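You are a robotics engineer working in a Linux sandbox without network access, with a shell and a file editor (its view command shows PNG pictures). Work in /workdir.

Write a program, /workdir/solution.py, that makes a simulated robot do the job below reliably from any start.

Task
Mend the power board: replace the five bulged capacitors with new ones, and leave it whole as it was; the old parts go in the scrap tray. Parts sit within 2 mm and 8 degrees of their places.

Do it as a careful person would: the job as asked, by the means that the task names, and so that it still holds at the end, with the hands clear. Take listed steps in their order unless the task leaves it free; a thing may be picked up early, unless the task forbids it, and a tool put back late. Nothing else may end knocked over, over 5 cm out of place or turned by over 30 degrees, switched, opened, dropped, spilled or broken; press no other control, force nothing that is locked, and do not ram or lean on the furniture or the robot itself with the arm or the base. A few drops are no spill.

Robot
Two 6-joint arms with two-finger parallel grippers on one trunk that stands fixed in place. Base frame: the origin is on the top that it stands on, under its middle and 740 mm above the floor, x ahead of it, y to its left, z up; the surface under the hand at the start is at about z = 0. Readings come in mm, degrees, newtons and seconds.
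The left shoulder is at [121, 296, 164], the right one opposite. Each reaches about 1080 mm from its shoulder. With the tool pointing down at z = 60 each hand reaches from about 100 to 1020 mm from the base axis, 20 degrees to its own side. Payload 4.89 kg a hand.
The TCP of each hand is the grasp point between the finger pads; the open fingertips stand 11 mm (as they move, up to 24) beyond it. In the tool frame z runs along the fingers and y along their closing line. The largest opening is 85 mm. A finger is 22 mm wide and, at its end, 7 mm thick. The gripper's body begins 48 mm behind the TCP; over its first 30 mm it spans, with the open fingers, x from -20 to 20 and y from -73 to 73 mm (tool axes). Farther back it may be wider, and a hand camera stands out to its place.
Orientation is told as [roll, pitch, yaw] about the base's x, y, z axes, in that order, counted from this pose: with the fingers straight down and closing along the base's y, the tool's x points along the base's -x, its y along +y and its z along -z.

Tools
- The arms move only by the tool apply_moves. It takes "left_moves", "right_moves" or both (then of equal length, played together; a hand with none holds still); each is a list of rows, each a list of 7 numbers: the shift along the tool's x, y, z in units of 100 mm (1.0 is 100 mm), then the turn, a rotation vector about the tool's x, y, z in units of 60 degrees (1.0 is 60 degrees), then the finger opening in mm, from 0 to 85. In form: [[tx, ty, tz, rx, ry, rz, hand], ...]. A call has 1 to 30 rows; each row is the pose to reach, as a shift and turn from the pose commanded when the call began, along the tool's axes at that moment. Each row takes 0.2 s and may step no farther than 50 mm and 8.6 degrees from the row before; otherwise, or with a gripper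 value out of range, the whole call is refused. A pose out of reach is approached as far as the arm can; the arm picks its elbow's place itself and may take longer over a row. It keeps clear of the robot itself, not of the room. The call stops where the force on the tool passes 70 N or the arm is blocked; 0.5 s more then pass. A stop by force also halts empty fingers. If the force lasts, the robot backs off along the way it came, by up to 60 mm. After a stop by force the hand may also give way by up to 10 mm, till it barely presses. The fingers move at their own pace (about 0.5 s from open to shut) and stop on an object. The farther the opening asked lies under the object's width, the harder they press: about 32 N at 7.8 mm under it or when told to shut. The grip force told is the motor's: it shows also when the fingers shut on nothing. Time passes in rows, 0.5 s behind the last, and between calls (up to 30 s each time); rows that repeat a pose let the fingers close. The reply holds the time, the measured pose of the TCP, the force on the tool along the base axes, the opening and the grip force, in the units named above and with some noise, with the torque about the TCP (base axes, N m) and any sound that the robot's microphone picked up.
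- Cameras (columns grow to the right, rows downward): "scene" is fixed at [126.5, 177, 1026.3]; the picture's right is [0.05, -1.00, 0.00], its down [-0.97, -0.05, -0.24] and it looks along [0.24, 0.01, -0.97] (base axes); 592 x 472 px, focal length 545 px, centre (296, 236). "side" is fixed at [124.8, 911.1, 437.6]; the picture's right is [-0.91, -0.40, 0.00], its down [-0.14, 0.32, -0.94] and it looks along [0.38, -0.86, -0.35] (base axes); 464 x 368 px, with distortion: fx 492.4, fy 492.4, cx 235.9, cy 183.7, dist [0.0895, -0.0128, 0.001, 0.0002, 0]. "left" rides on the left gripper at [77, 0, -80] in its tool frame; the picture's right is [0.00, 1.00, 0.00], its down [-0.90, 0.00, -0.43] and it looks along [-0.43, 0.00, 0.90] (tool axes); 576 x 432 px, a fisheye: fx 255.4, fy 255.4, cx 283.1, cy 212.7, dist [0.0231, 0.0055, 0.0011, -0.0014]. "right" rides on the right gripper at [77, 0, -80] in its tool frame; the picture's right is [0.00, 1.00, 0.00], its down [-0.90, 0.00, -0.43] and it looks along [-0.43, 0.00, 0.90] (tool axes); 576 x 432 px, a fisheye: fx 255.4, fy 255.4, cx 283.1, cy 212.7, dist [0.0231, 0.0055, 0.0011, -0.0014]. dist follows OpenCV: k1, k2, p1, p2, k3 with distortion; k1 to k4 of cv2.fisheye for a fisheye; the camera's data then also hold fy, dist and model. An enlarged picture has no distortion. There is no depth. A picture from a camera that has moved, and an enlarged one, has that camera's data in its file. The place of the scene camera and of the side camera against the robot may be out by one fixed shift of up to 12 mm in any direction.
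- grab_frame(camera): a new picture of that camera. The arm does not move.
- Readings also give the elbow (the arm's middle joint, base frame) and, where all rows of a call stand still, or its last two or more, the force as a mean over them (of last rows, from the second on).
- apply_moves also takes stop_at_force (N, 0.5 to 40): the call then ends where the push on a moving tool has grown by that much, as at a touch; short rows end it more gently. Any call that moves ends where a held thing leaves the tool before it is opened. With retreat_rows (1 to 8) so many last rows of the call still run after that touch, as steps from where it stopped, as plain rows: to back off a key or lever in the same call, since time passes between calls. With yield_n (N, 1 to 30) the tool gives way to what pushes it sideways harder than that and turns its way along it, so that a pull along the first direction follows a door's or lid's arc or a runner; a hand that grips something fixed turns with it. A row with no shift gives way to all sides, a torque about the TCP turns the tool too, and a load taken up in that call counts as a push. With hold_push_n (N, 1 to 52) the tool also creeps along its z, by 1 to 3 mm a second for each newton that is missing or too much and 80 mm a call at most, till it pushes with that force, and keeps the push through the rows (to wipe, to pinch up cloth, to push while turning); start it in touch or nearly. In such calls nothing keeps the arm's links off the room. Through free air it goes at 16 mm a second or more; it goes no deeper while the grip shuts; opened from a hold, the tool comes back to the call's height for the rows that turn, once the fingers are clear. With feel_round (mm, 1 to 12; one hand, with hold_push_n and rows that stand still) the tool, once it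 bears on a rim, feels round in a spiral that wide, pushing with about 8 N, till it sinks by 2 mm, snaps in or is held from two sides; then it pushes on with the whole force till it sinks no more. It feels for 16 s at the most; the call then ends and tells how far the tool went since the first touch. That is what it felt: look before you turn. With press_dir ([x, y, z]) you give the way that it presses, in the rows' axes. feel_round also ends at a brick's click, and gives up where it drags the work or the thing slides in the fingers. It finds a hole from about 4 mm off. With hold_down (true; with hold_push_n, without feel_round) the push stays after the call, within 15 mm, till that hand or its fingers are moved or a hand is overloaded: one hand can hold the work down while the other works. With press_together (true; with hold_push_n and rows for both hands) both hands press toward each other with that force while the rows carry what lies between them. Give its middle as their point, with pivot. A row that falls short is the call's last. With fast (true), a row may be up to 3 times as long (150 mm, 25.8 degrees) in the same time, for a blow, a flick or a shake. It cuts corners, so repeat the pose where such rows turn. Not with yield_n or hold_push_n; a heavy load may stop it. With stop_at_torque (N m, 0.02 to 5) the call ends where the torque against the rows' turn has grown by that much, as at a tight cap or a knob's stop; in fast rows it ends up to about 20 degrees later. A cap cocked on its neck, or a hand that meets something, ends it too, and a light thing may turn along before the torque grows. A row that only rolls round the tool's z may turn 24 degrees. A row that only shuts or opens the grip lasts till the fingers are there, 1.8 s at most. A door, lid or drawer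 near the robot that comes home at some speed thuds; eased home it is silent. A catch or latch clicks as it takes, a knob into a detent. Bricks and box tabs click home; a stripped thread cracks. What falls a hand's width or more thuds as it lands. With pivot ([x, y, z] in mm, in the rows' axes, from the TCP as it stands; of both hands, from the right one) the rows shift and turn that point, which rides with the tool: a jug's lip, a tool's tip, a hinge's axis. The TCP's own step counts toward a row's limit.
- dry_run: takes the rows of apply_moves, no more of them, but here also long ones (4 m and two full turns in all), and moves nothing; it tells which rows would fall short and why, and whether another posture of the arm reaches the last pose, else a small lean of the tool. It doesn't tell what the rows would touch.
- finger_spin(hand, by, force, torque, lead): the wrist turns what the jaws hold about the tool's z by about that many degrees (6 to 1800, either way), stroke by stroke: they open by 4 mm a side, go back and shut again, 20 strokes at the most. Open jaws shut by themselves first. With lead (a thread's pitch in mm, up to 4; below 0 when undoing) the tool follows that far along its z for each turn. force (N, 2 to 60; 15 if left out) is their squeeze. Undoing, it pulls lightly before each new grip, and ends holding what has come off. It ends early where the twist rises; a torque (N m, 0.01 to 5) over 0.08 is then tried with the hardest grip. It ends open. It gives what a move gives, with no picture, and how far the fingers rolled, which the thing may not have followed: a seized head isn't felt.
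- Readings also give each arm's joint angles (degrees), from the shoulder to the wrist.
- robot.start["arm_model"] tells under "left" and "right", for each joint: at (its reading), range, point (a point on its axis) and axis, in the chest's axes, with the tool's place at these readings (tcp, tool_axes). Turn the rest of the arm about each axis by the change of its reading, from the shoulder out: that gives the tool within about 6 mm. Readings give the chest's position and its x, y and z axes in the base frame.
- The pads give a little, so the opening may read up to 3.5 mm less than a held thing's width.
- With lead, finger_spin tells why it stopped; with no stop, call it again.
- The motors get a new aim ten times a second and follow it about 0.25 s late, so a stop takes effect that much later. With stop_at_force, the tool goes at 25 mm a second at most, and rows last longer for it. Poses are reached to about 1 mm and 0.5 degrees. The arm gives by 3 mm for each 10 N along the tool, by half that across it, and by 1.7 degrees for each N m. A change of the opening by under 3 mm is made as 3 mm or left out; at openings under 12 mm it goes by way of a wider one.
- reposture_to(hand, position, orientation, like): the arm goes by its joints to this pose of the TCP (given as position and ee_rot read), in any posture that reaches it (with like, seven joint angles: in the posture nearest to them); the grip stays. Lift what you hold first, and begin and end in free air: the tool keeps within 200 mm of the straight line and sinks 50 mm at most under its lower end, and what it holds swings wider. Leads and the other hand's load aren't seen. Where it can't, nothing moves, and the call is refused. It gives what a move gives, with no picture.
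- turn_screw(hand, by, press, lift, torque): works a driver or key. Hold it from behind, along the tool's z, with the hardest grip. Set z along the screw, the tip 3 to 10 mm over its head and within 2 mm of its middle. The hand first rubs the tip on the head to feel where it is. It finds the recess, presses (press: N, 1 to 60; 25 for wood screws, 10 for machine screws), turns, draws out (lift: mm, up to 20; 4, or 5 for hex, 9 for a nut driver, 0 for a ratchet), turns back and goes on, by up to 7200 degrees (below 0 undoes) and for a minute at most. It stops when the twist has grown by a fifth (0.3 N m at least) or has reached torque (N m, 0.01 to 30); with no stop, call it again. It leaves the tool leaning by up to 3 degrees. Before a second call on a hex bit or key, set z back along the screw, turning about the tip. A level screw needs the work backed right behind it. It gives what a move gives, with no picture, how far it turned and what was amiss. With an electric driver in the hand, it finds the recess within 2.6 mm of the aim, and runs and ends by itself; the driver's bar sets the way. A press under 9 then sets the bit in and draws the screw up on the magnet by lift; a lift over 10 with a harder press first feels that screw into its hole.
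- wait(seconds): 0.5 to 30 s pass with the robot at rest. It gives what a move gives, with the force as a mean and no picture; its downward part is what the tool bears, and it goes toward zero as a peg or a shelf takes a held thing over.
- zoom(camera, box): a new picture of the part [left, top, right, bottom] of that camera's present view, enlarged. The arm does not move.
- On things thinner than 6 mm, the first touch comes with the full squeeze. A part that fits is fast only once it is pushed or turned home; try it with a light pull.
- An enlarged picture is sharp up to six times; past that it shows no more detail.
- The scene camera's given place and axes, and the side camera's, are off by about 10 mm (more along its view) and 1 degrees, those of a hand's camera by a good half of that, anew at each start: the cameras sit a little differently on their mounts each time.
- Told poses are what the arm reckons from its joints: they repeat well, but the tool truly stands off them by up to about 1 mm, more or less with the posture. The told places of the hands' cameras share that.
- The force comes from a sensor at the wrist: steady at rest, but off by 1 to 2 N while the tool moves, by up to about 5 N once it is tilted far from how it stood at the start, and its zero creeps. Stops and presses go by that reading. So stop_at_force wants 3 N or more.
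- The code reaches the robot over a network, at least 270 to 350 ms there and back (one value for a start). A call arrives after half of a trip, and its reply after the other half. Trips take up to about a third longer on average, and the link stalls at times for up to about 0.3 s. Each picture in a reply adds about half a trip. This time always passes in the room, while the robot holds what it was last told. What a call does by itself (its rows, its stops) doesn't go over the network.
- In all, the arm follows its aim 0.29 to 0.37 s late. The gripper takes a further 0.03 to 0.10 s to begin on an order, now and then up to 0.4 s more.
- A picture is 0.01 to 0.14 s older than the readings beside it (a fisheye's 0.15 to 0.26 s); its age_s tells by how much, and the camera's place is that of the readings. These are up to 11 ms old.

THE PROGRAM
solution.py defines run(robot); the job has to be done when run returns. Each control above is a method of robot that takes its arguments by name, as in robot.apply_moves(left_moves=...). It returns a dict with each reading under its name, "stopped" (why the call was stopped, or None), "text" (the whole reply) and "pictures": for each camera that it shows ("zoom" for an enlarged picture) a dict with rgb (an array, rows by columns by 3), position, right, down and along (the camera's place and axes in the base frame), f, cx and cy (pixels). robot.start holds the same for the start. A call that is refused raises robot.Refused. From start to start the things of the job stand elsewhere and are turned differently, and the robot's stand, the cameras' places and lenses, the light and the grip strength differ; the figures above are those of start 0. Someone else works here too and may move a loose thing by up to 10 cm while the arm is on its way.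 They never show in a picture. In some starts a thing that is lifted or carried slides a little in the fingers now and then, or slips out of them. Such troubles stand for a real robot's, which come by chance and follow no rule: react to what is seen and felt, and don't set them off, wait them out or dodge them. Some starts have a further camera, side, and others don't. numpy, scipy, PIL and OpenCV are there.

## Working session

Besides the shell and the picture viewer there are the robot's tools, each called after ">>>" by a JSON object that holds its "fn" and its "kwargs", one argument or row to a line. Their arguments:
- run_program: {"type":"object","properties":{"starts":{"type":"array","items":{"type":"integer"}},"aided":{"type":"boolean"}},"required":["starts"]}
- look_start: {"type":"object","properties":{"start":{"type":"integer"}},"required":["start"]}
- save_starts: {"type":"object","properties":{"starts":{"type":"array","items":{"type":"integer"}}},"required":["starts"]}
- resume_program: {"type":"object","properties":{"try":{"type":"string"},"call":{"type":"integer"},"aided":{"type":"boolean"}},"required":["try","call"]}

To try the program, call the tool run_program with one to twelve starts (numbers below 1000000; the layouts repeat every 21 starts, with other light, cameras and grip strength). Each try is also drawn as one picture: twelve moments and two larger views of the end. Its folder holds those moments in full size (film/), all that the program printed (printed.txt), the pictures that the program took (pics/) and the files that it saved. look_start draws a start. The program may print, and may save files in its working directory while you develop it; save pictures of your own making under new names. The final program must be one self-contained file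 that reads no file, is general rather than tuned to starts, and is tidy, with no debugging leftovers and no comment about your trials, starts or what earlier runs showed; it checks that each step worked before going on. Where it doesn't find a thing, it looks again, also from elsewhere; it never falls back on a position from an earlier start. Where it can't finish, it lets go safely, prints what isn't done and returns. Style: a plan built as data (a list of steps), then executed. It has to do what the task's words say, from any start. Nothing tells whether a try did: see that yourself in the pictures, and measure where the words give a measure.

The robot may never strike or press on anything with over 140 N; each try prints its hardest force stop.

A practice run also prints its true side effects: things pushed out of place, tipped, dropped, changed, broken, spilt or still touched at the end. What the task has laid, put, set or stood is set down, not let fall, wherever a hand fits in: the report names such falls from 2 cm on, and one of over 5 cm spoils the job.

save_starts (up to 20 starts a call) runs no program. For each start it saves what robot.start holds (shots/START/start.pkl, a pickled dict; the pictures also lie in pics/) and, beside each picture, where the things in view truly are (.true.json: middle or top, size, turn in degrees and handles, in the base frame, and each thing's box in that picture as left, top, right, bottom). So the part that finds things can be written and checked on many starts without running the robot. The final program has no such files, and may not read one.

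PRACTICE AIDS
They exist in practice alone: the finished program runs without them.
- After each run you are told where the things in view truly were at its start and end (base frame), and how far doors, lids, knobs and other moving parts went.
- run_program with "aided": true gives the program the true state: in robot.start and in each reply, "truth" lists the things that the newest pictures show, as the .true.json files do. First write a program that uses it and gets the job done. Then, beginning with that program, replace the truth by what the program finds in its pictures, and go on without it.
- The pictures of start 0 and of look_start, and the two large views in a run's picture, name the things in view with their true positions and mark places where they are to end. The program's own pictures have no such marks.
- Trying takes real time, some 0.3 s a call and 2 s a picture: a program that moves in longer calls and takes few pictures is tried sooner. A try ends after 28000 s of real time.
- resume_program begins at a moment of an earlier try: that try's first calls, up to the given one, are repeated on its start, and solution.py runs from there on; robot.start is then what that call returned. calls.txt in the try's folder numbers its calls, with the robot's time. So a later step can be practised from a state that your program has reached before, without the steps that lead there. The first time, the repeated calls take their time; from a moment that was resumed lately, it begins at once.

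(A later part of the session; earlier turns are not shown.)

```bash
cd /workdir && cat src/c_view.py src/d_find.py src/e_parts.py
```

```text
# ---------------------------------------------------------------- pictures

# Lowest and highest hue, and least saturation.
COLOURS = {"mat": (195, 214, 0.45), "new": (215, 255, 0.33), "old": (9, 30, 0.3), "pcb": (16, 44, 0.2),
           "green": (110, 185, 0.17), "red": (-20, 9, 0.45), "yellow": (42, 58, 0.6)}


def ramp(values, middle, width):
    return np.clip((values - middle) / width + 0.5, 0, 1)


def blurred(image, sigma):
    return cv2.GaussianBlur(image, (0, 0), sigma)


def camera_pose(picture):
    axes = np.stack([picture["right"], picture["down"], picture["along"]], 1)
    return pose(picture["position"], Rotation.from_matrix(axes).as_matrix())


class View:
    """A picture with the pose of its camera."""

    def __init__(self, picture, at=None):
        self.picture, self.rgb = picture, np.asarray(picture["rgb"], np.float32)
        self.told = camera_pose(picture)
        self.at = self.told if at is None else at
        self.focal = np.array([picture["f"], picture.get("fy", picture["f"])])
        self.middle = np.array([picture["cx"], picture["cy"]]) - 0.5
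        self.fisheye = picture["dist"] if picture.get("model") == "fisheye" else None
        self.of_grip = False        # the part in it lies between the pads, which blur its sides

    @property
    def position(self):
        return place_of(self.at)

    @cached_property
    def colours(self):
        """For each colour, a map of how well each pixel shows it (0 to 1)."""
        hue, saturation, value = cv2.split(cv2.cvtColor(blurred(self.rgb, 0.8), cv2.COLOR_RGB2HSV))
        hue, value = (hue + 40) % 360 - 40, value / np.float32(np.percentile(value, 70) + 1)
        maps = {name: ramp(hue, low, 4) * ramp(hue, high, -4) * ramp(saturation, least, 0.12) * ramp(value, 0.1, 0.1)
                for name, (low, high, least) in COLOURS.items()}
        maps["white"] = ramp(saturation, 0.22, -0.1) * ramp(value, 0.5, 0.2)
        maps["dark"] = ramp(saturation, 0.36, -0.16) * ramp(value, 0.55, -0.2)
        maps["ground"] = maps["mat"] + maps["green"]
        return maps

    @cached_property
    def shades(self):
        """The picture on a scale on which an edge is as strong in shadow as in light."""
        return np.log(blurred(self.rgb, 0.9) + np.float32(20))

    def project(self, points, at=None):
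        at = self.at if at is None else at
        local = (points - place_of(at)) @ at[:3, :3]
        if self.fisheye is None:
            return local[..., :2] / np.maximum(local[..., 2:], 1) * self.focal + self.middle
        off = norm(local[..., :2], axis=-1, keepdims=True) + 1e-9
        angle = np.arctan2(off, local[..., 2:])
        bent = angle * (1 + sum(k * angle ** (2 * i + 2) for i, k in enumerate(self.fisheye)))
        return local[..., :2] / off * bent * self.focal + self.middle

    def sample(self, points, image=None, outside=0.0):
        """The picture's values (or those of a map made from it) at a 2D array of points."""
        pixels = self.project(points).astype(np.float32)
        return cv2.remap(self.rgb if image is None else image, pixels, None, cv2.INTER_LINEAR,
                         borderMode=cv2.BORDER_CONSTANT, borderValue=(outside,) * 4)

    def shows(self, points, margin=2):
        pixels = self.project(points)
        return np.all((pixels >= margin) & (pixels < np.array(self.rgb.shape[1::-1]) - 1 - margin), -1)

    def slide(self, point, height):
        """The point moved along its line of sight to this height."""
        ray = point - self.position
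        return self.position + ray * ((height - self.position[2]) / ray[..., 2:])


    def scale(self, point):
        """About how many pixels a millimetre spans at the point."""
        return norm(self.project(point + np.eye(3)) - self.project(point)) / np.sqrt(2)

    def blot(self, image, points):
        """Clears what lies behind these points from a map."""
        cv2.fillConvexPoly(image, cv2.convexHull(self.project(points).round().astype(np.int32)), 0)


# ---------------------------------------------------------------- finding the board, tray, holders and leaflet

def climb(score, seeds, spread, rounds, keep=20, tries=30):
    """Improves the best of the seed poses by ever smaller random steps. Returns poses and scores, best first."""
    random = np.random.default_rng(0)
    poses = seeds[np.argsort(-score(seeds))[:keep]]
    for k in range(rounds):
        steps = random.normal(size=(len(poses), tries, 6)) * spread * 0.82 ** k
        steps[:, 0] = 0
        tried = poses[:, None] @ twist(steps)
        scores = score(tried.reshape(-1, 4, 4)).reshape(len(poses), tries)
        poses = tried[np.arange(len(poses)), scores.argmax(1)]
    order = np.argsort(-scores.max(1))
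    return poses[order], scores.max(1)[order]


def patch(x0, x1, y0, y1, z, step):
    return grid(x0, x1, y0, y1, z, step).reshape(-1, 3)


def border(size, z, margins, count=6):
    """Points round a rectangle, at these margins outside it."""
    along = np.linspace(-0.85, 0.85, count)
    square = np.array([corner for s in (-1, 1) for a in along for corner in ((s, a), (a, s))])
    return np.array([(*xy, z) for margin in margins for xy in square * (np.array(size) / 2 + margin)])


# How each thing looks: points in its frame, the colour that shows there, and a weight (below 0: it must not).
BOARD_LOOK = ((patch(-55, 105, -60, 60, PCB_TOP, 20), "pcb", 1), (border(BOARD_PLATE, 8, (3, 9)), "mat", 1),
              (border(BOARD_PLATE, 8, (-3, -9)), "ground", -1), (patch(86, 104, 14, 54, 42, 9), "dark", 0.3),
              (patch(-97, -73, -18, 46, 70, 8), "pcb", -0.5), (patch(-101, -75, -52, -44, 29, 8), "green", 0.2))
MAT_LOOK = ((border(MAT, MAT_TOP, (-3, -10, -30), 12), "mat", 1), (border(MAT, MAT_TOP, (3, 10, 30), 12), "mat", -1))
TRAY_LOOK = ((border(TRAY, TRAY_RIM, (-3, -9, -30)), "red", 1), (border(TRAY, TRAY_RIM, (3, 9, 20)), "red", -1))
HOLDER_LOOK = ((border((HOLDER_SIDE,) * 2, HOLDER_TOP, (-1, -3, -8), 4), "dark", 1),
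               (border((HOLDER_SIDE,) * 2, HOLDER_TOP - 3, (2, 5), 4), "dark", -1),
               (patch(-2, 2, -2, 2, HOLDER_TOP - 3, 2), "mat", 0.5))
LEAFLET_FACE = turn(X, LEAFLET_SLOPE) @ pose((0, LEAFLET_LENGTH / 2, 0))
LEAFLET_LOOK = ((carry(LEAFLET_FACE, border((LEAFLET_WIDTH, LEAFLET_LENGTH), 0, (-3, -9, -25), 10)), "white", 1),
                (patch(-205, 205, -12, -2, 0, 10), "ground", 1), (patch(-205, 205, 2, 12, 0, 10), "ground", -1),
                (carry(turn(X, LEAFLET_SLOPE), [(s * x, y, 0) for s in (-1, 1) for x in (213, 220, 230)
                                                for y in (3, 15, 30)]), "ground", 0.5))


def locate(view, look, around, reach, swing=180.0):
    """Poses on the table, within reach and swing of a guess, where the picture shows a thing; best first."""
    def score(poses):
        total = sum(weight * view.sample(carry(poses, points), view.colours[colour]).mean(-1)
                    for points, colour, weight in look)
        return total / sum(max(weight, 0) for *_, weight in look)

    scatter = np.random.default_rng(0).uniform(-1, 1, (int(400 + reach ** 2 / 40), 6))
    seeds = around @ twist(scatter * (reach, reach, 0, 0, 0, swing))
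    step = min(reach / 2, 20)
    return climb(score, seeds, (step, step, 0, 0, 0, min(swing / 2, 14)), 20, keep=12)


def screw(x, y):
    return np.hypot(x, y) < 3.0


def terminal(x, y):
    return np.hypot(np.minimum(abs(x), abs(abs(x) - 9)), y) < 2.4


def plus(x, y):
    return (np.minimum(abs(x), abs(y)) < 0.5) & (np.maximum(abs(x), abs(y)) < 2.7)


def footprint(size):
    """The drawing of an empty socket, with its white mark toward x."""
    def drawing(x, y):
        ring, hole = np.hypot(x, y) - size.radius - 5, np.hypot(abs(x) - PIN_SPAN / 2, y)
        return np.where(hole < 2.25, 0.5 * (hole > 1), (ring < 0) & ((ring > -0.6) | (x > PIN_SPAN / 2)))
    return drawing


# The fine marks of the board: place, drawing (light on dark) and half the drawing's sides.
BOARD_MARKS = ([((x, y, 19.7), screw, (4, 4)) for x in (-108, 108) for y in (-62, 62)]
               + [((-88, -48, 29.1), terminal, (13, 4))]
               + [((s.x, s.y, PCB_TOP) - heading(s.stripe) * (s.size.radius + 8.5), plus, (4, 4)) for s in SOCKETS])


def vertex(before, peak, after):
    return (before - after) / (2 * np.minimum(before - 2 * peak + after, -1e-9))


def match(view, at, drawing, half, reach, step=0.2):
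    """Where a drawing lies in the plane of a pose, and how well it fits there."""
    def sheet(margin):
        return grid(-half[0] - margin, half[0] + margin, -half[1] - margin, half[1] + margin, 0, step)

    wanted = blurred(drawing(sheet(0)[..., 0], sheet(0)[..., 1]).astype(np.float32), 1)
    fits = cv2.matchTemplate(view.sample(carry(at, sheet(reach))).min(-1), wanted, cv2.TM_CCOEFF_NORMED)
    row, column = np.unravel_index(fits.argmax(), fits.shape)
    if not (0 < row < len(fits) - 1 and 0 < column < len(fits) - 1):
        return place_of(at), 0.0
    peak = np.array([column + vertex(*fits[row, column - 1:column + 2]), row + vertex(*fits[row - 1:row + 2, column])])
    return carry(at, (*(peak * step - reach), 0)), fits[row, column]


def sight_marks(view, board, reach):
    """The board's marks that the picture shows, each with its pixel."""
    found = [(place, *match(view, board @ pose(place), drawing, half, reach)) for place, drawing, half in BOARD_MARKS]
    return [(view, place, view.project(point)) for place, point, fit in found if fit > 0.65]


def adjust(views, rough, mount_error, mount_doubt):
    """The board's pose and the error of the camera's mount that explain where its marks are seen."""
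    boards, found = [locate(view, BOARD_LOOK, rough, 30, 6)[0][0] for view in views], np.zeros(12)
    doubt = np.array([50, 50, 1, 0.1, 0.1, 20] + [8 * mount_doubt] * 3 + [mount_doubt] * 3)

    def misfit(x):
        at, error = rough @ twist(x[:6]), twist(mount_error + x[6:])
        pixels = [view.project(carry(at, place), view.told @ error) - pixel for view, place, pixel in sightings]
        return np.concatenate(pixels + [0.4 * x / doubt])

    for reach in (16, 4, 1.6):
        sightings = [s for view, at in zip(views, boards) for s in sight_marks(view, at, reach)]
        found = least_squares(misfit, found, x_scale=doubt, loss="soft_l1", f_scale=0.4).x
        for view in views:
            view.at = view.told @ twist(mount_error + found[6:])
        boards = [rough @ twist(found[:6])] * len(views)
    if np.sum(norm(misfit(found)[:-12].reshape(-1, 2), axis=1) < 1.5) < 3.5 * len(views):
        raise Trouble("too few of the board's marks are seen")
    return boards[0], mount_error + found[6:]


# ---------------------------------------------------------------- finding capacitors

STRIPE_HALF_ANGLE, LID_INSET, CHAMFERS = 24.7, 3.0, ((0.7, 1.15), (1.15, 1.15))
ON_STRIPE = abs(wrap(np.arange(0, 360, 5))) < STRIPE_HALF_ANGLE


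def silhouette(size, eye, count):
    """The outline seen from an eye (or each of many) in the part's frame, as points of a unit cylinder.

    It comes in four runs: both sides, the top rim and the bottom rim."""
    facing = bearing(eye)[..., None]
    wide = np.degrees(np.arccos(np.minimum(size.radius / norm(eye[..., :2], axis=-1, keepdims=True), 1)))
    share = np.linspace(-1, 1, 2 * count + 1)[1::2]
    runs = [heading(facing + side * wide) + UP * (0.76 * share[:, None] + 0.12) for side in (-1, 1)]
    for end in (1, -1):
        open_to_view = end * eye[..., 2:] > size.length / 2
        runs.append(heading(facing + np.where(open_to_view, 180 + share * (180 - wide), share * wide)) + end * UP)
    return np.concatenate(runs, -2)


def edges(part, view, count=24):
    """Points on the sleeve's edges that the view should show, the way along each and off it; in the part's frame."""
    radius, half = part.size.radius, part.size.length / 2
    eye = carry(inv(part.at), view.position)
    sides, *rims = np.split(silhouette(part.size, eye, count), (2 * count, 3 * count))
    sparse = int(np.clip(0.8 * norm(eye) / norm(eye[:2]), 1, 6))      # foreshortened lines get fewer points
    runs = [] if view.of_grip else [(sides[::sparse] * (radius, radius, half), UP, sides[::sparse])]
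    for rim, (inward, down) in zip(rims, CHAMFERS):
        corners = rim * (radius, radius, half - down), rim * (radius - inward, radius - inward, half)
        across = np.cross(np.cross(UP, rim), corners[0] - eye)
        outer = abs(dot(across, corners[0])) > abs(dot(across, corners[1]))
        runs.append((np.where(outer[:, None], *corners), np.cross(UP, rim), rim))
    if between(eye - half * UP, UP) < 76:
        ring = heading(np.linspace(0, 360, 2 * count, endpoint=False))
        runs.append((ring * (radius - LID_INSET) + (half - 0.15) * UP, np.cross(UP, ring), -ring))
    for side in heading(np.array([-STRIPE_HALF_ANGLE, STRIPE_HALF_ANGLE])):
        if between((eye - radius * side)[:2], side[:2]) < 65:
            runs.append((radius * side + sides[:count:sparse] * half * UP, UP, X - side * side[0]))
        if between(eye - half * UP, UP) < 60:
            runs.append((np.linspace(radius - 2.3, radius - 1, 4)[:, None] * side + half * UP, side, X - side * side[0]))
    points, along, away = np.concatenate([np.broadcast_arrays(*run) for run in runs], 1)
    across = unit(np.cross(along, points - eye))
    return points, along, across * np.where(dot(across, away) < 0, -1, 1)[:, None]


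def seek_edges(part, view, reach):
    """For the part's edges: points, directions across, the nearest such edge in the picture, and its strength."""
    points, along, across = edges(part, view)
    offsets = np.arange(-reach - 0.7, reach + 0.75, 0.1)
    lines = [carry(part.at, (points + k * along)[:, None] + offsets[:, None] * across[:, None]) for k in (0, -0.6, 0.6)]
    shades = np.array([view.sample(line, view.shades) for line in lines])
    sleeve = view.sample(lines[0], view.colours[part.colour])
    steps = shades[:, :, 8:-4] - shades[:, :, 4:-8]
    contrast = norm(steps.mean(0), axis=-1)
    inner, offsets = contrast[:, 1:-1], offsets[7:-7]
    even = np.maximum(inner - norm(steps.std(0), axis=-1)[:, 1:-1], 0)
    peaks = ((inner >= contrast[:, :-2]) & (inner >= contrast[:, 2:])) * (1 + 0.8 * (sleeve[:, :-14] - sleeve[:, 14:]))
    best = np.argmax(peaks * np.sqrt(np.minimum(even, 0.6)) * np.exp(-0.7 * (offsets / reach) ** 2), 1)
    rows = np.arange(len(points))
    shift = offsets[best] + 0.1 * np.clip(vertex(*(contrast[rows, best + k] for k in range(3))), -1, 1)
    seen = carry(part.at, points + shift[:, None] * across)
    strength = np.minimum(peaks * ramp(even, 0.08, 0.12), 1)[rows, best] * view.shows(seen)
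    return points, across @ part.at[:3, :3].T, seen, strength


def fit_edges(part, views, reaches, about=None, doubt=(9, 9, 9, 30, 30, 30)):
    """The part moved till its edges lie on those in the pictures, scored by the share of them that do.

    The doubt tells how far it may be off along and about the axes of a pose. Each of several views may also
    be off a little by itself, as the arm is."""
    about = part.at if about is None else about
    firmness = np.power([*doubt] + [0.4 if len(views) > 1 else 0.001] * 3 * len(views), -2.0)
    found = np.zeros(len(firmness))

    def placed(x):
        return about @ twist(x) @ inv(about) @ part.at

    def measure(k, reach):
        poses = pose(found[6:].reshape(-1, 3)[k]) @ placed(found[:6] + 0.01 * np.eye(7, 6))
        points, across, seen, strength = seek_edges(replace(part, at=poses[6]), views[k], reach)
        misses = dot(carry(poses, points) - seen, across)
        return misses[6], np.hstack([(misses[:6] - misses[6]).T / 0.01, np.kron(np.eye(len(views))[k], across)]), strength

    for reach in reaches:
        misses, slopes, strength = map(np.concatenate, zip(*[measure(k, reach) for k in range(len(views))]))
        step = 0 * found
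        for _ in range(4):
            pull = slopes.T * strength / (1 + ((misses + slopes @ step) / (0.3 * reach)) ** 2) / 0.5 ** 2
            step = -np.linalg.solve(pull @ slopes + np.diag(firmness), pull @ misses + firmness * found)
        found = found + step
    return replace(part, at=placed(found[:6]), score=np.mean([measure(k, 0.4 if len(views) > 1 else 0.2)[2].mean() for k in range(len(views))]))


def skin(part, views, radius, height, normal):
    """Round each circle on the part: how much of it is in view, looks like sleeve, and looks white."""
    ring = heading(np.arange(0, 360, 5))[:, None]
    points = carry(part.at, ring * np.reshape(radius, (-1, 1)) + UP * np.reshape(height, (-1, 1)))
    normals = (ring * normal[0] + UP * normal[1]) @ part.at[:3, :3].T
    totals = 0
    for view in views:
        facing = np.maximum(dot(normals, unit(view.position - points)) - 0.1, 0) * view.shows(points)
        shades = [view.sample(points, view.colours[colour]) for colour in (part.colour, "white")]
        totals = totals + np.mean([facing, facing * shades[0], facing * shades[1]], -1)
    return totals / len(views)


def sleeve_skin(part, views):
    radius, half = part.size.radius, part.size.length / 2
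    return (skin(part, views, radius, np.linspace(-0.7, 0.85, 9) * half, (1, 0))
            + 0.5 * skin(part, views, radius - np.array([1.2, 2.0]), half, (0, 1)))


def turn_to_stripe(part, views):
    _, sleeve, white = sleeve_skin(part, views)
    return replace(part, at=part.at @ turn(UP, 5 * ndimage.uniform_filter1d(white - sleeve, 9, mode="wrap").argmax()))


def pin_gleam(part, views):
    """How clearly two bright pins stand at the part's foot, whichever way it is rolled."""
    ring = heading(np.arange(0, 360, 6))[:, None] * PIN_SPAN / 2
    pins = carry(part.at, ring - UP * (part.size.length / 2 + np.linspace(0.8, PIN_LENGTH - 0.7, 6))[:, None])
    gleam = 0
    for view in views:
        aside = 1.4 * unit(np.cross(part.axis, pins - view.position))
        middle, *beside = (view.sample(pins + k * aside, view.shades).min(-1) for k in (0, -1, 1))
        gleam = gleam + ramp(middle - np.maximum(*beside), 0.25, 0.3).mean(1)
    return (gleam + np.roll(gleam, len(ring) // 2)).max() / 2 / len(views)


def rated(part, views):
    """The fitted part, its score (0 to about 1) now also telling how well its colours, lid and pins match."""
    radius, half, sharp = part.size.radius, part.size.length / 2, part.score
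    side, sleeve, white = sleeve_skin(part, views)
    coloured = np.where(ON_STRIPE, white, sleeve + 0.4 * white).sum() / (side.sum() + 1e-6)
    lid, sleeve_on_lid, _ = skin(part, views, np.linspace(0.2, 0.65, 4) * radius, half, (0, 1)).mean(1)
    foot, sleeve_on_foot, _ = skin(part, views, np.linspace(0.2, 0.65, 4) * radius, -half, (0, -1)).mean(1)
    wrong_end = min(1, 3 * sleeve_on_lid) + min(1, 2 * (foot - sleeve_on_foot))
    DBG[:] = sharp, coloured, sleeve_on_lid, foot - sleeve_on_foot, pin_gleam(part, views)
    return replace(part, score=sharp * np.sqrt(coloured) - 0.25 * wrong_end + 0.2 * min(pin_gleam(part, views), 0.5))
DBG = np.zeros(5)


def refine(part, views):
    """The best fit near a rough pose, with either end as the top."""
    fits = []
    for flip in (0, 180):
        trial = turn_to_stripe(replace(part, at=part.at @ turn(X, flip)), views)
        trial = turn_to_stripe(fit_edges(trial, views, (4, 3, 2, 1.5)), views)
        fits.append(rated(fit_edges(trial, views, (1.5, 1, 0.6)), views))
    return max(fits, key=lambda fit: fit.score)


def rough_score(poses, size, views, sleeves):
    """A quick, forgiving measure of how well a part at each pose explains the pictures."""
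    total, extent = 0, np.array([size.radius, size.radius, size.length / 2])
    for view, sleeve in zip(views, sleeves):
        eye = carry(inv(poses), [view.position])[:, 0]
        outline = silhouette(size, eye, 5)
        without_lid = silhouette(size, np.minimum(eye, (np.inf, np.inf, 0)), 5)
        flank = heading(bearing(eye)[:, None] + np.tile((-50, -25, 0, 25, 50), 4)) + UP * np.repeat(
            (-0.85, -0.3, 0.3, 0.85), 5)[:, None]
        inside = carry(poses, np.concatenate([without_lid * (extent - (1.5, 1.5, 3)), flank * extent], 1))
        within, beyond = carry(poses, outline * (extent - 1.5)), carry(poses, outline * (extent + 1.2))
        contrast = norm(view.sample(within, view.shades) - view.sample(beyond, view.shades), axis=-1)
        total = (total + (view.sample(inside, sleeve) + 0.7 * view.sample(inside, view.colours["white"])).mean(1)
                 + (0.8 * ramp(contrast, 0.25, 0.4) - view.sample(beyond, sleeve)).mean(1))
    return total


def distinct(poses, count):
    chosen = []
    for at in poses:
        if all(norm(place_of(at - other)) > 4 or abs(at[:3, 2] @ other[:3, 2]) < 0.96 for other in chosen):
            chosen.append(at)
    return chosen[:count]


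def shows_stripe(part, view):
    _, sleeve, white = (np.sum(shade[ON_STRIPE]) for shade in sleeve_skin(part, [view]))
    return white > 2 * sleeve + 1


def follow(part, view, about, doubt):
    """A part that has hardly moved, fitted to one more picture."""
    part = fit_edges(part, [view], (3, 2, 1.5), about, np.multiply(doubt, (1, 1, 1, 0.3, 0.3, 0.3)))
    rolled = turn_to_stripe(part, [view])
    return fit_edges(rolled if shows_stripe(rolled, view) else part, [view], (1.5, 1, 0.6, 0.5), about, doubt)


def find_in_grip(part, view, tool):
    """The held part as the picture shows it: as it was gripped, or slid and swivelled between the pads."""
    about = frame(part.centre, part.axis, tool[:3, 1] + 1e-3 * tool[:3, 0])
    unmoved = follow(part, view, about, (0.7, 1, 0.7, 0.3, 1, 4))
    x, z, swivel = combinations(range(-12, 13, 3), range(-12, 13, 2), range(-24, 25, 6))
    poses = about @ pose(np.stack([x, 0 * x, z], -1)) @ turn(Y, swivel) @ inv(about) @ unmoved.at
    likely = rough_score(poses, part.size, [view], [view.colours[part.colour]]) - norm([x, z, swivel / 2], axis=0) / 100
    fits = [follow(replace(part, at=at), view, about, (3, 0.5, 3, 0.3, 8, 4)) for at in poses[np.argsort(-likely)[:6]]]
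    fits.append(follow(unmoved, view, about, (3, 0.5, 3, 0.3, 8, 4)))
    slid = max(fits, key=lambda fit: fit.score)
    DBG[:2] = unmoved.score, slid.score
    return slid if slid.score > unmoved.score + 0.08 else unmoved


def find_parts(views, old, around, reach, known):
    """The capacitors of one kind, other than the known ones, that the views show within reach of a place."""
    parts, random = [], np.random.default_rng(0)
    sleeves = [view.colours["old" if old else "new"].copy() for view in views]
    for part, (view, sleeve) in product(known, zip(views, sleeves)):
        view.blot(sleeve, part.hull())
    space = np.array([patch(-reach, reach, -reach, reach, z, 3) for z in range(10, 46, 3)]) + around * (1, 1, 0)
    untried = 1 - space[..., 2] / 200

    def common(maps):
        return untried * np.min([view.sample(space, blurred(shade, 5 * view.scale(around)))
                                 for view, shade in zip(views, maps)], 0)

    for _ in range(8):
        filled = common(sleeves)
        if filled.max() < 0.22:
            break
        off = norm((space - space.reshape(-1, 3)[filled.argmax()])[..., :2], axis=-1)
        solid = (off < 24) * common([sleeve + view.colours["white"] for view, sleeve in zip(views, sleeves)]) ** 4
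        centres = random.choice(space.reshape(-1, 3), 1800, p=solid.ravel() / solid.sum())
        leanings = np.resize([(1, 1, 1), (1, 1, 0), (1, 1, 1), (1, 1, 0), (1, 1, 20)], centres.shape)
        seeds = frame(centres, random.normal(size=centres.shape) * leanings, (0.3, 0.5, 0.8))
        fits = []
        for size in (LARGE, SMALL):
            poses, _ = climb(lambda T: rough_score(T, size, views, sleeves), seeds, (2, 2, 2, 10, 10, 0), 9, 16, 20)
            fits += [refine(Part(size, old, at), views) for at in distinct(poses, 3)]
        best = max(fits, key=lambda fit: fit.score)
        LOG.append((filled.max(), sorted([(round(float(f.score), 2), f.size.name[0]) for f in fits])[::-1]))
        if best.score > 0.6 and distance([solid for part in parts + known for solid in part.solids()], best.centre) > 7:
            parts.append(best)
            for view, sleeve in zip(views, sleeves):
                view.blot(sleeve, best.hull())
        else:
            untried = untried * (off > 14)
    return parts
LOG = []
```

```bash
cd /workdir && cat src/f_bench.py; cat w/ed.py
```

```text
# ---------------------------------------------------------------- the bench: what stands where

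def cheapest(cost, count):
    order = np.argsort(cost)[:count]
    return order[np.isfinite(cost[order])]


class Bench:
    """What is known of the things on the table, and the looks that find it out."""

    def __init__(self, robot):
        self.robot, self.arm, self.idle_arm = robot, Arm(robot, "right"), Arm(robot, "left")
        self.hub = np.array([330.0, 60.0, 0.0])      # the middle of the arm's working area
        self.board = self.mat = self.tray = self.leaflet = None
        self.holders, self.loose = [], []
        self.is_old = {socket: True for socket in SOCKETS}      # the sockets that hold a part
        self.fixed = {"robot": [Cylinder(pose(self.idle_arm.base * (1, 1, 0)), 85, 0, 230),
                                Cylinder(pose(), 70, 0, 140), Cylinder(pose((-85, 0, 0)), 35, 0, 900)]}
        self.cloth = []
        self.note_walls(1000, self.arm.base[1] - 110)

    def seat(self, socket, old=False):
        """The part as it sits in the socket."""
        return Part(socket.size, old, self.board @ flat(socket.x, socket.y, socket.stripe, PCB_TOP + socket.size.length / 2))

    def seated(self):
        return [] if self.board is None else [self.seat(socket, old) for socket, old in self.is_old.items()]

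    @staticmethod
    def bodies(parts, but):
        return [solid for part in parts if not but or norm(part.centre - but.centre) > 8 for solid in part.solids()]

    def hard(self, but=None):
        return [solid for solids in self.fixed.values() for solid in solids] + self.bodies(self.seated(), but)

    def solids(self, but=None):
        return self.hard(but) + self.bodies(self.loose, but) + self.cloth

    def way_to(self, end):
        return self.arm.route(end, self.solids(), self.hub)

    def travel(self, way):
        """Goes along a way; if the arm is held up, it comes back a little."""
        arm, start = self.arm, self.arm.aim
        if not way:
            raise OutOfReach("there is no clear way")
        if arm.play(way + way[-1:]) or norm(place_of(arm.at - way[-1])) > 5:
            reached = norm(untwist(inv(arm.at) @ np.array(way)), axis=1).argmin()
            arm.play(arm.line(arm.aim, way[reached - 2] if reached > 1 else start, 20))
            raise Obstructed("the arm was held up on its way")

    def look(self, target, radius, far, side=0.0, slant=0.0, yaw=None):
        """A picture of a ball round the target, from about this far, this side and this slant off the vertical."""
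        arm = self.arm
        sides, slants, farther, spin, up, aside = combinations(
            side + np.arange(0, 360, 30), (0.1, 15, 28, 40), (1, 1.25), range(0, 360, 30), (12, 20, 28), (-20, 0, 20))
        outward = turn(heading(sides + 90), slants)[:, :3, 2]
        poses = (frame(target + outward * (far * farther)[:, None], -outward, X)
                 @ turn(UP, spin) @ turn(Y, aside) @ turn(X, -up) @ inv(arm.mount))
        wide = min(np.degrees(np.arctan(radius / far)), 30)
        cost = (between(outward, turn(heading(side + 90), slant)[:3, 2]) + arm.effort(poses) + 30 * (farther - 1)
                + between(poses[:, :3, 2], -UP) / 6 + abs(aside) / 10
                + np.maximum(np.hypot(up, aside) + wide - 45, 0) + np.maximum(wide - up - 6, 0) / 2)
        if yaw is not None:
            cost += abs(wrap(bearing(-poses[:, :3, 0]) - yaw)) / 2
        poses = poses[cheapest(np.where(arm.reaches(poses), cost, np.inf), 3000)]
        for first in range(0, len(poses), 150):
            batch = poses[first:first + 150]
            for end in batch[arm.room(batch, self.solids()) > 15][:3]:
                way = self.way_to(end)
                if way and arm.allows(way):
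                    self.travel(way)
                    return arm.snap(target, radius) if radius < far else arm.snap()
        raise OutOfReach("no place to look from")

    def make_room(self):
        """Raises both hands over everything, and swings the idle arm back beside the trunk."""
        for arm in (self.arm, self.idle_arm):
            arm.play(arm.line(arm.aim, pose((*arm.aim[:2, 3], 380), TOOL_DOWN)))
        idle, stops = self.idle_arm, [self.idle_arm.aim]
        for swing in np.linspace(idle.side * idle.joints(idle.aim)[0], 164, 10):
            reach = np.interp(swing, (90, 164), (280, 330))
            x, y, _ = idle.base + reach * heading(swing) + idle.side * idle.offset * heading(swing + 90)
            stops.append(flat(x, y, swing, 380) @ pose(axes=TOOL_DOWN))
        idle.play([T for a, b in zip(stops, stops[1:]) for T in idle.line(a, b)])
        _, centres, radii = idle.solve(idle.at)
        self.fixed["idle arm"] = [Cylinder(pose(centre), r, -r, r) for centre, r in zip(centres, radii)]

    def overviews(self):
        """Wide pictures of the table, from its middle first and then from round about."""
        for shift in ((-30, -30, 0), (-40, 270, 0), (-170, 100, 0), (-20, -270, 0), (150, 420, 0), (150, -420, 0)):
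            with suppress(OutOfReach):
                yield self.look(self.hub + shift, 600, 450, yaw=0)

    def find_board(self):
        """Finds the board and the leaflet, and learns from the board's marks how the camera sits on the hand."""
        for view in self.overviews():
            poses, scores = locate(view, BOARD_LOOK, pose(view.position * (1, 1, 0)), 400)
            if scores[0] > 0.5:
                break
        else:
            raise Trouble("the board is not in sight")
        self.place_board(poses[0])
        self.note_surroundings(view)
        self.note_leaflet(view, self.board, 400)
        facing = self.look(place_of(self.leaflet), 600, 380, bearing(self.leaflet[:3, 2]), 40)
        self.note_leaflet(facing, self.board, 400)
        middle = carry(self.board, (0, 0, PCB_TOP))
        views = [self.look(middle, 135, 240, *stance) for stance in ((90, 28, -90), (180, 28, -30), (0, 15, 0), (-90, 28, 90))]
        board, self.arm.mount_error = adjust(views, self.board, self.arm.mount_error, 1.0)
        self.place_board(board)
        view.at, facing.at = (wide.told @ twist(self.arm.mount_error) for wide in (view, facing))
        self.note_surroundings(view)
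        self.note_leaflet(facing, self.leaflet @ inv(LEAFLET_FACE), 40)

    def place_board(self, at):
        self.board, self.fixed["board"] = at, [Box(at, *corners) for corners in BOARD_BOXES]

    def note_walls(self, far, right):
        """Keeps the arm within the table's far and right edges, where walls may stand."""
        self.fixed["walls"] = [Box(pose(), (far, -2000, 0), (2000, 2000, 2000)),
                               Box(pose(), (-2000, -2000, 0), (2000, right, 2000))]

    def note_surroundings(self, view):
        points = grid(0, 1000, -900, 600, 0, 4)
        table = points[ndimage.binary_opening(view.sample(points, view.colours["green"]) > 0.5, np.ones((9, 9)))]
        self.note_walls(table[:, 0].max(initial=self.hub[0] + 300), table[:, 1].min(initial=self.arm.base[1] - 110) + 5)
        DEBUG("walls", table[:, 0].max(), table[:, 1].min())
        self.mat = locate(view, MAT_LOOK, self.board, 120, 40)[0][0]
        self.fixed["mat"] = [slab(self.mat, MAT, MAT_TOP)]
        self.note_tray(view, self.board, 400)

    def note_leaflet(self, view, around, reach):
        """Notes where the leaflet stands; if that is in doubt, it is given a wider berth."""
        poses, scores = locate(view, LEAFLET_LOOK, around, reach, reach / 2.2)
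        half = np.array([LEAFLET_WIDTH + 200 * (scores[0] < 0.7), LEAFLET_LENGTH]) / 2
        DEBUG("leaflet", carry(poses[0], (0, 96.5, 0)), bearing(poses[0][:3, 0]), scores[0])
        self.leaflet = poses[0] @ LEAFLET_FACE
        self.fixed["leaflet"] = [Box(self.leaflet, (*-half, -120), (*half, 0))] if scores[0] > 0.45 else []

    def note_tray(self, view, around, reach):
        poses, scores = locate(view, TRAY_LOOK, around, reach)
        if scores[0] > 0.6:
            self.tray, (x, y) = poses[0], np.array(TRAY) / 2 - 2
            self.fixed["tray"] = [slab(self.tray, TRAY, TRAY_FLOOR)] + [
                slab(self.tray @ pose(side * middle), size, TRAY_RIM)
                for side in (-1, 1) for middle, size in ((x * X, (4, TRAY[1])), (y * Y, (TRAY[0], 4)))]
        return scores[0] > 0.6

    def find_tray(self):
        if self.tray is None and not any(self.note_tray(view, self.board, 500) for view in self.overviews()):
            raise Trouble("the tray is not in sight")

    def in_tray(self, part):
        return np.all(abs(carry(inv(self.tray), part.centre)) < (TRAY[0] / 2 - 8, TRAY[1] / 2 - 8, TRAY_RIM + 8))

    def on_board(self, part):
        return np.all(abs(carry(inv(self.board), part.centre)[:2]) < np.array(BOARD_PLATE) / 2)

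    @staticmethod
    def blobs(view, shade, height, least, most):
        """The middles of a map's patches, seen on a level plane, with an area in these bounds; the densest first."""
        points = grid(-330, 330, -330, 330, height, 2) + view.position * (1, 1, 0)
        shade = view.sample(points, shade)
        labels, count = ndimage.label(ndimage.binary_closing(shade > 0.5, iterations=2))
        density = np.array(ndimage.maximum(blurred(shade, 3), labels, range(count + 1)))
        patches = (points[labels == k] for k in np.argsort(-density) if k and density[k] > 0.2)
        return [cells.mean(0) for cells in patches if least < 4 * len(cells) < most]

    def find_holders(self):
        """Finds the holders, and the cloth, on the transformer's side of the board."""
        view = self.look(carry(self.mat, (-260, 0, 0)), 600, 330)
        points = carry(self.mat, grid(-700, 500, -400, 400, 10, 4))
        cloth = ndimage.binary_opening(view.sample(points, view.colours["yellow"]) > 0.5, iterations=2)
        cloth &= distance(self.fixed["board"], points + 10 * UP) > 19
        self.cloth = [Heap(points, cloth, 20), Heap(points, ndimage.binary_erosion(cloth, iterations=3), 50)]
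        view, found = self.arm.snap(carry(self.mat, (-220, 0, 0)), 135), []
        for spot in self.blobs(view, view.colours["dark"], HOLDER_TOP, 400, 2400):
            if self.fixed["mat"][0].distance(spot) < HOLDER_TOP and distance(self.fixed["board"], spot) > 5:
                poses, scores = locate(view, HOLDER_LOOK, pose((*spot[:2], self.mat[2, 3]), self.mat[:3, :3]), 12, 45)
                found.append((poses[0], scores[0]))
        self.fixed["holders"] = [slab(at, (HOLDER_SIDE,) * 2, HOLDER_TOP) for at, score in found if score > 0.45]
        self.holders = [(at, score) for at, score in found if score > 0.65]
        DEBUG("holders", np.array([(*carry(inv(self.mat), place_of(at))[:2], score) for at, score in found]))
        if not self.holders:
            raise Trouble("no holder is in sight")

    def inspect(self, spot, old):
        """Looks at a place from three sides, and notes the loose parts there."""
        first = bearing(place_of(self.arm.at @ self.arm.mount) - spot)
        views = [self.look(spot, 75, 190, first + side, 28) for side in (0, 120, 240)]
        known = [part for part in self.seated() if part.old == old]
        found = [part.moved(pose(UP * np.clip(-distance(self.hard(), part.lowest), 0, 2)))
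                 for part in find_parts(views, old, spot, 51, known)]
        self.loose = found + [part for part in self.loose if part.old != old or (
            norm((part.centre - spot)[:2]) > 40 and all(norm(part.centre - new.centre) > 18 for new in found))]

    def unexplained(self, view, old):
        """The places where a wide picture shows sleeves of one kind that belong to no known part."""
        shade = view.colours["old" if old else "new"].copy()
        for part in self.seated() + self.loose:
            view.blot(shade, part.centre + 1.25 * (part.hull() - part.centre))
        if self.fixed["leaflet"]:
            view.blot(shade, carry(self.leaflet, patch(-210, 210, -125, 155, 0, 140)))
        return self.blobs(view, shade, 15, 120, 6000)

    def missing(self, old):
        """How many parts of one kind are neither in their sockets nor at a known place."""
        return len(SOCKETS) - sum(part.old == old for part in self.seated() + self.loose)

    def find_loose(self, old):
        """Searches the table till all the parts of one kind are accounted for."""
        views, tried = self.overviews(), []
        while self.missing(old) > 0 and (view := next(views, None)):
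            DEBUG("spots", np.round(self.unexplained(view, old)))
            here = []
            while self.missing(old) > 0:
                spots = [spot for spot in self.unexplained(view, old)
                         if sum(norm(spot - other) < 20 for other in tried + 2 * here) < 2]
                if not spots:
                    break
                here.append(spots[0])
                with suppress(OutOfReach):
                    self.inspect(spots[0], old)
            tried += here
def sub(f,a,b,n=1):
    p='/workdir/'+(f if '/' in f else 'src/'+f); s=open(p).read()
    assert s.count(a)==n,(f,a[:60],s.count(a)); open(p,'w').write(s.replace(a,b))
def cut(f,a,z,b):
    p='/workdir/'+(f if '/' in f else 'src/'+f); s=open(p).read()
    assert s.count(a)==1,(f,a[:60],s.count(a)); i=s.index(a); j=s.index(z,i) if z else len(s); open(p,'w').write(s[:i]+b+s[j:])
```

```bash
cd /workdir && for d in 027_start41 027_start22; do echo == $d; grep -E "PRINT|press|hover|socket |heard" runs/$d/log.txt | cut -c1-220; done
```

```text
== 027_start41
[  120 c73 p22]    heard: pop
[  153 c90 p25]    heard: pop
[  188 c107 p28]    heard: pop
[  221 c124 p31]    heard: pop
[  256 c141 p34]    heard: pop
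[  382 c197 p48] socket C1 [ 0.23 -0.16 -0.  ] 0.91
[  390 c201 p50] hover [-0.51 -0.33  7.96  0.07 -0.05 -0.12]
[  393 c202 p50] press 12 {} [ 0.03 -0.33 -3.46  0.07  0.05  0.02]  [-1.7, -1.9, 11.0] []
[  407 c203 p50] press 12 {'feel_round': 3} [ 0.83 -6.73 -0.77 -7.63  0.64  0.26]  [0.3, 0.6, 1.2] ['h: [-6.4, 0.6, -2.6]']
[  411 c204 p50] press 19 {} [ 0.93 -6.43 -0.57 -7.33  0.53  0.36]  [-5.4, -3.7, 19.5] []
[  423 c210 p50] press 30 {} [-2.2   3.5  -1.13 -0.5  -0.69 -0.09]  [-2.3, -12.8, 29.6] []
[  426 c212 p50] PRINT fit a new C1: the part did not snap in
[  468 c239 p58] socket C1 [ 0.65  0.33 -0.  ] 0.90
[  476 c243 p60] hover [-0.01  0.07  7.76  0.14 -0.01  0.17]
[  480 c244 p60] press 12 {} [ 0.   -0.27 -3.86  0.24  0.01 -0.28]  [-1.6, -2.3, 10.5] []
[  487 c245 p60] press 12 {'feel_round': 3} [-4.51 -2.36 -4.29 -1.56  0.81 -0.16]  [1.0, 0.1, 1.7] ['h: [-2.2, -4.8, 0.4]']
[  487 c245 p60] PRINT fit a new C1: the pins did not find their holes
[  626 c337 p89] socket C1 [0.01 0.16 0.  ] 0.91
[  633 c341 p91] hover [-0.24  0.53  8.61  0.03 -0.12  0.02]
[  637 c342 p91] press 12 {} [ 0.09 -0.83 -3.5   0.43  0.12 -0.02]  [-4.5, -1.4, 11.3] []
[  650 c343 p91] press 12 {'feel_round': 3} [ 0.32 -6.81 -0.58 -7.37  1.12  0.15]  [1.1, 0.2, 1.6] [': [-6.4, -0.1, -2.8]']
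[  653 c344 p91] press 19 {} [ 0.42 -6.31 -0.28 -6.97  1.02  0.14]  [-4.6, -2.7, 19.4] []
[  661 c350 p91]    heard: snap
[  664 c350 p91] press 30 {} [-0.58  2.3   0.54  0.   -0.5  -0.06] heard: snap [-5.7, -8.8, 29.0] []
[  692 c367 p94] PRINT fit a new C2: the part met something on its way down
[  701 c373 p95] PRINT fit a new C2: the part met something on its way down
[  862 c467 p122] socket C2 [0.18 0.23 0.  ] 0.91
[  869 c471 p124] hover [ 0.13 -0.02  7.69 -0.06 -0.11 -0.01]
[  873 c472 p124] press 12 {} [ 0.56 -0.18 -3.89  0.24  0.11  0.01]  [-3.8, -2.2, 11.3] []
[  873 c473 p124]    heard: snap
[  886 c473 p124] press 12 {'feel_round': 3} [-1.59 -4.01  0.1  -4.46  2.41  0.21] heard: snap [0.8, 0.8, 1.3] [': [-3.8, -2.4, -3.8]']
[  897 c479 p124] press 30 {} [ 0.67  0.49  0.81 -0.1  -0.4  -0.03]  [-4.2, -5.3, 29.7] []
[  963 c510 p130] socket C3 [0.02 0.21 0.  ] 0.86
[  970 c514 p132] hover [-0.31  0.26  8.01 -0.17  0.27  0.15]
[  974 c515 p132] press 12 {} [-0.72  0.23 -3.7  -0.13 -0.43 -0.15]  [0.8, -2.1, 10.3] []
[  982 c516 p132] press 12 {'feel_round': 3} [ 0.35  0.41 -2.11  0.17 -0.43 -0.25]  [-0.4, -0.9, 1.9] ['h: [-0.8, 0.2, -1.4]']
[  982 c517 p132]    heard: snap
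[  985 c517 p132] press 19 {} [-0.15  0.31  0.9   0.17 -0.33 -0.25] heard: snap [-2.6, -3.2, 18.9] []
[  996 c523 p132] press 30 {} [-0.24  0.45  0.5  -0.1   0.4  -0.1 ]  [-3.9, -3.3, 29.7] []
[ 1085 c568 p141] socket C4 [0.11 0.75 0.  ] 0.87
[ 1091 c572 p143] hover [-0.84 -0.34  8.37 -0.09  0.1  -0.03]
[ 1095 c573 p143] press 12 {} [-1.13  0.2  -3.66  0.01  0.    0.03]  [-1.3, -2.2, 12.2] []
[ 1112 c574 p143] press 12 {'feel_round': 3} [ 0.49 -0.19 -0.38 -0.39 -0.5  -0.17]  [1.1, -3.4, 12.8] [': [-1.7, -0.3, -3.4]']
[ 1112 c575 p143]    heard: snap
[ 1115 c575 p143] press 19 {} [ 0.11 -0.09  2.03 -0.29 -0.3  -0.17] heard: snap [-0.1, -4.8, 18.4] []
[ 1127 c581 p143] press 30 {} [-1.24  0.78  0.53  0.1   0.1   0.  ]  [-2.0, -6.5, 28.6] []
[ 1210 c626 p152] socket C5 [0.05 0.92 0.  ] 0.86
[ 1217 c630 p154] hover [ 0.22 -0.38  7.64  0.05 -0.05  0.06]
[ 1220 c631 p154] press 12 {} [-0.91  0.29 -2.13  0.15 -0.16 -0.06]  [0.1, -3.1, 12.5] []
[ 1220 c632 p154]    heard: snap
[ 1224 c632 p154] press 19 {} [-0.79  0.59  0.67  0.15 -0.06 -0.06] heard: snap [-0.7, -4.7, 19.0] []
[ 1235 c638 p154] press 30 {} [-0.08  0.36  0.59  0.    0.3  -0.  ]  [-4.8, -5.6, 30.0] []
[ 1243 c644 p155] PRINT All five capacitors are replaced.
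[ 1243 c644 p155] PRINT END clock 1243.40 cpu 145 calls 644 pics 156
== 027_start22
[  132 c80 p24]    heard: pop
[  164 c97 p27]    heard: pop
[  200 c114 p30]    heard: pop
[  232 c131 p33]    heard: pop
[  268 c148 p36]    heard: pop
[  427 c229 p56] socket C1 [-0.24  0.04  0.  ] 0.91
[  435 c233 p58] hover [-0.19 -0.09  7.96 -0.09  0.03 -0.21]
[  438 c234 p58] press 12 {} [ 0.11  0.85 -1.76 -0.29 -0.13  0.21]  [0.2, -1.7, 11.3] []
[  438 c235 p58]    heard: snap
[  442 c235 p58] press 19 {} [ 0.33  1.15  1.04 -0.49  0.07  0.21] heard: snap [1.5, -3.1, 17.1] []
[  453 c241 p58] press 30 {} [ 0.59  0.6   0.39 -0.1   0.2  -0.1 ]  [-6.2, -3.0, 29.7] []
[  539 c285 p67] socket C2 [-0.08  0.68  0.  ] 0.90
[  546 c289 p69] hover [-0.17 -0.28  8.18 -0.18  0.23 -0.15]
[  550 c290 p69] press 12 {} [ 0.44  0.97 -3.39 -0.48 -0.23  0.15]  [1.0, -1.9, 10.3] []
[  550 c291 p69]    heard: snap
[  566 c291 p69] press 12 {'feel_round': 3} [-1.4   2.11  1.09  0.81  0.29  1.25] heard: snap [-0.1, 0.9, 1.4] ['h: [1.2, -1.7, -4.3]']
[  576 c297 p69] press 30 {} [ 1.68  0.22  0.44 -0.2  -0.    0.  ]  [-4.5, 0.3, 30.0] []
[  675 c343 p76] socket C3 [-0.26  0.23  0.  ] 0.87
[  682 c347 p78] hover [-0.21 -0.41  7.4   0.11 -0.08  0.23]
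[  685 c348 p78] press 12 {} [-0.6   0.04 -3.29 -0.29 -0.02 -0.23]  [-0.5, -1.8, 10.0] []
[  685 c349 p78]    heard: snap
[  695 c349 p78] press 12 {'feel_round': 3} [ 0.37 -0.56  0.49 -0.89 -0.32 -0.14] heard: snap [0.5, 0.0, -1.8] [': [-1.0, -0.4, -3.9]']
[  706 c355 p78] press 30 {} [-0.19  0.46  0.12  0.    0.4   0.01]  [-6.3, -4.8, 28.8] []
[  760 c384 p84] socket C4 [-0.49  0.46  0.  ] 0.86
[  768 c388 p86] hover [ 0.04  0.12  8.5   0.1   0.04 -0.15]
[  771 c389 p86] press 12 {} [-0.64  0.3  -1.9   0.1  -0.24  0.15]  [0.5, -2.2, 10.6] []
[  771 c390 p86]    heard: snap
[  774 c390 p86] press 19 {} [-0.56  0.2   0.8   0.1  -0.24  0.15] heard: snap [-1.3, -3.3, 19.6] []
[  786 c396 p86] press 30 {} [-0.92 -0.06  0.13  0.1  -0.   -0.1 ]  [-5.8, -4.8, 29.6] []
[  873 c441 p95] socket C5 [-0.32  0.44  0.  ] 0.86
[  880 c445 p97] hover [-0.97 -0.21  7.11  0.11 -0.01  0.04]
[  883 c446 p97] press 12 {} [-1.29  0.63 -4.21  0.11 -0.09 -0.04]  [-0.9, -1.5, 11.2] []
[  894 c447 p97] press 12 {'feel_round': 3} [ 1.12  0.73 -1.81  0.51 -1.09 -0.03]  [-0.1, -1.1, 1.2] ['h: [-2.1, 0.4, -2.3]']
[  894 c448 p97]    heard: snap
[  898 c448 p97] press 19 {} [ 0.33  0.74  0.89  0.41 -1.29  0.07] heard: snap [-1.6, -3.9, 19.4] []
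[  908 c454 p97] press 30 {} [-0.15  0.62  0.09  0.1   0.6  -0.11]  [-8.6, -4.2, 29.5] []
[  917 c460 p98] PRINT All five capacitors are replaced.
[  917 c460 p98] PRINT END clock 916.70 cpu 95 calls 460 pics 99
```

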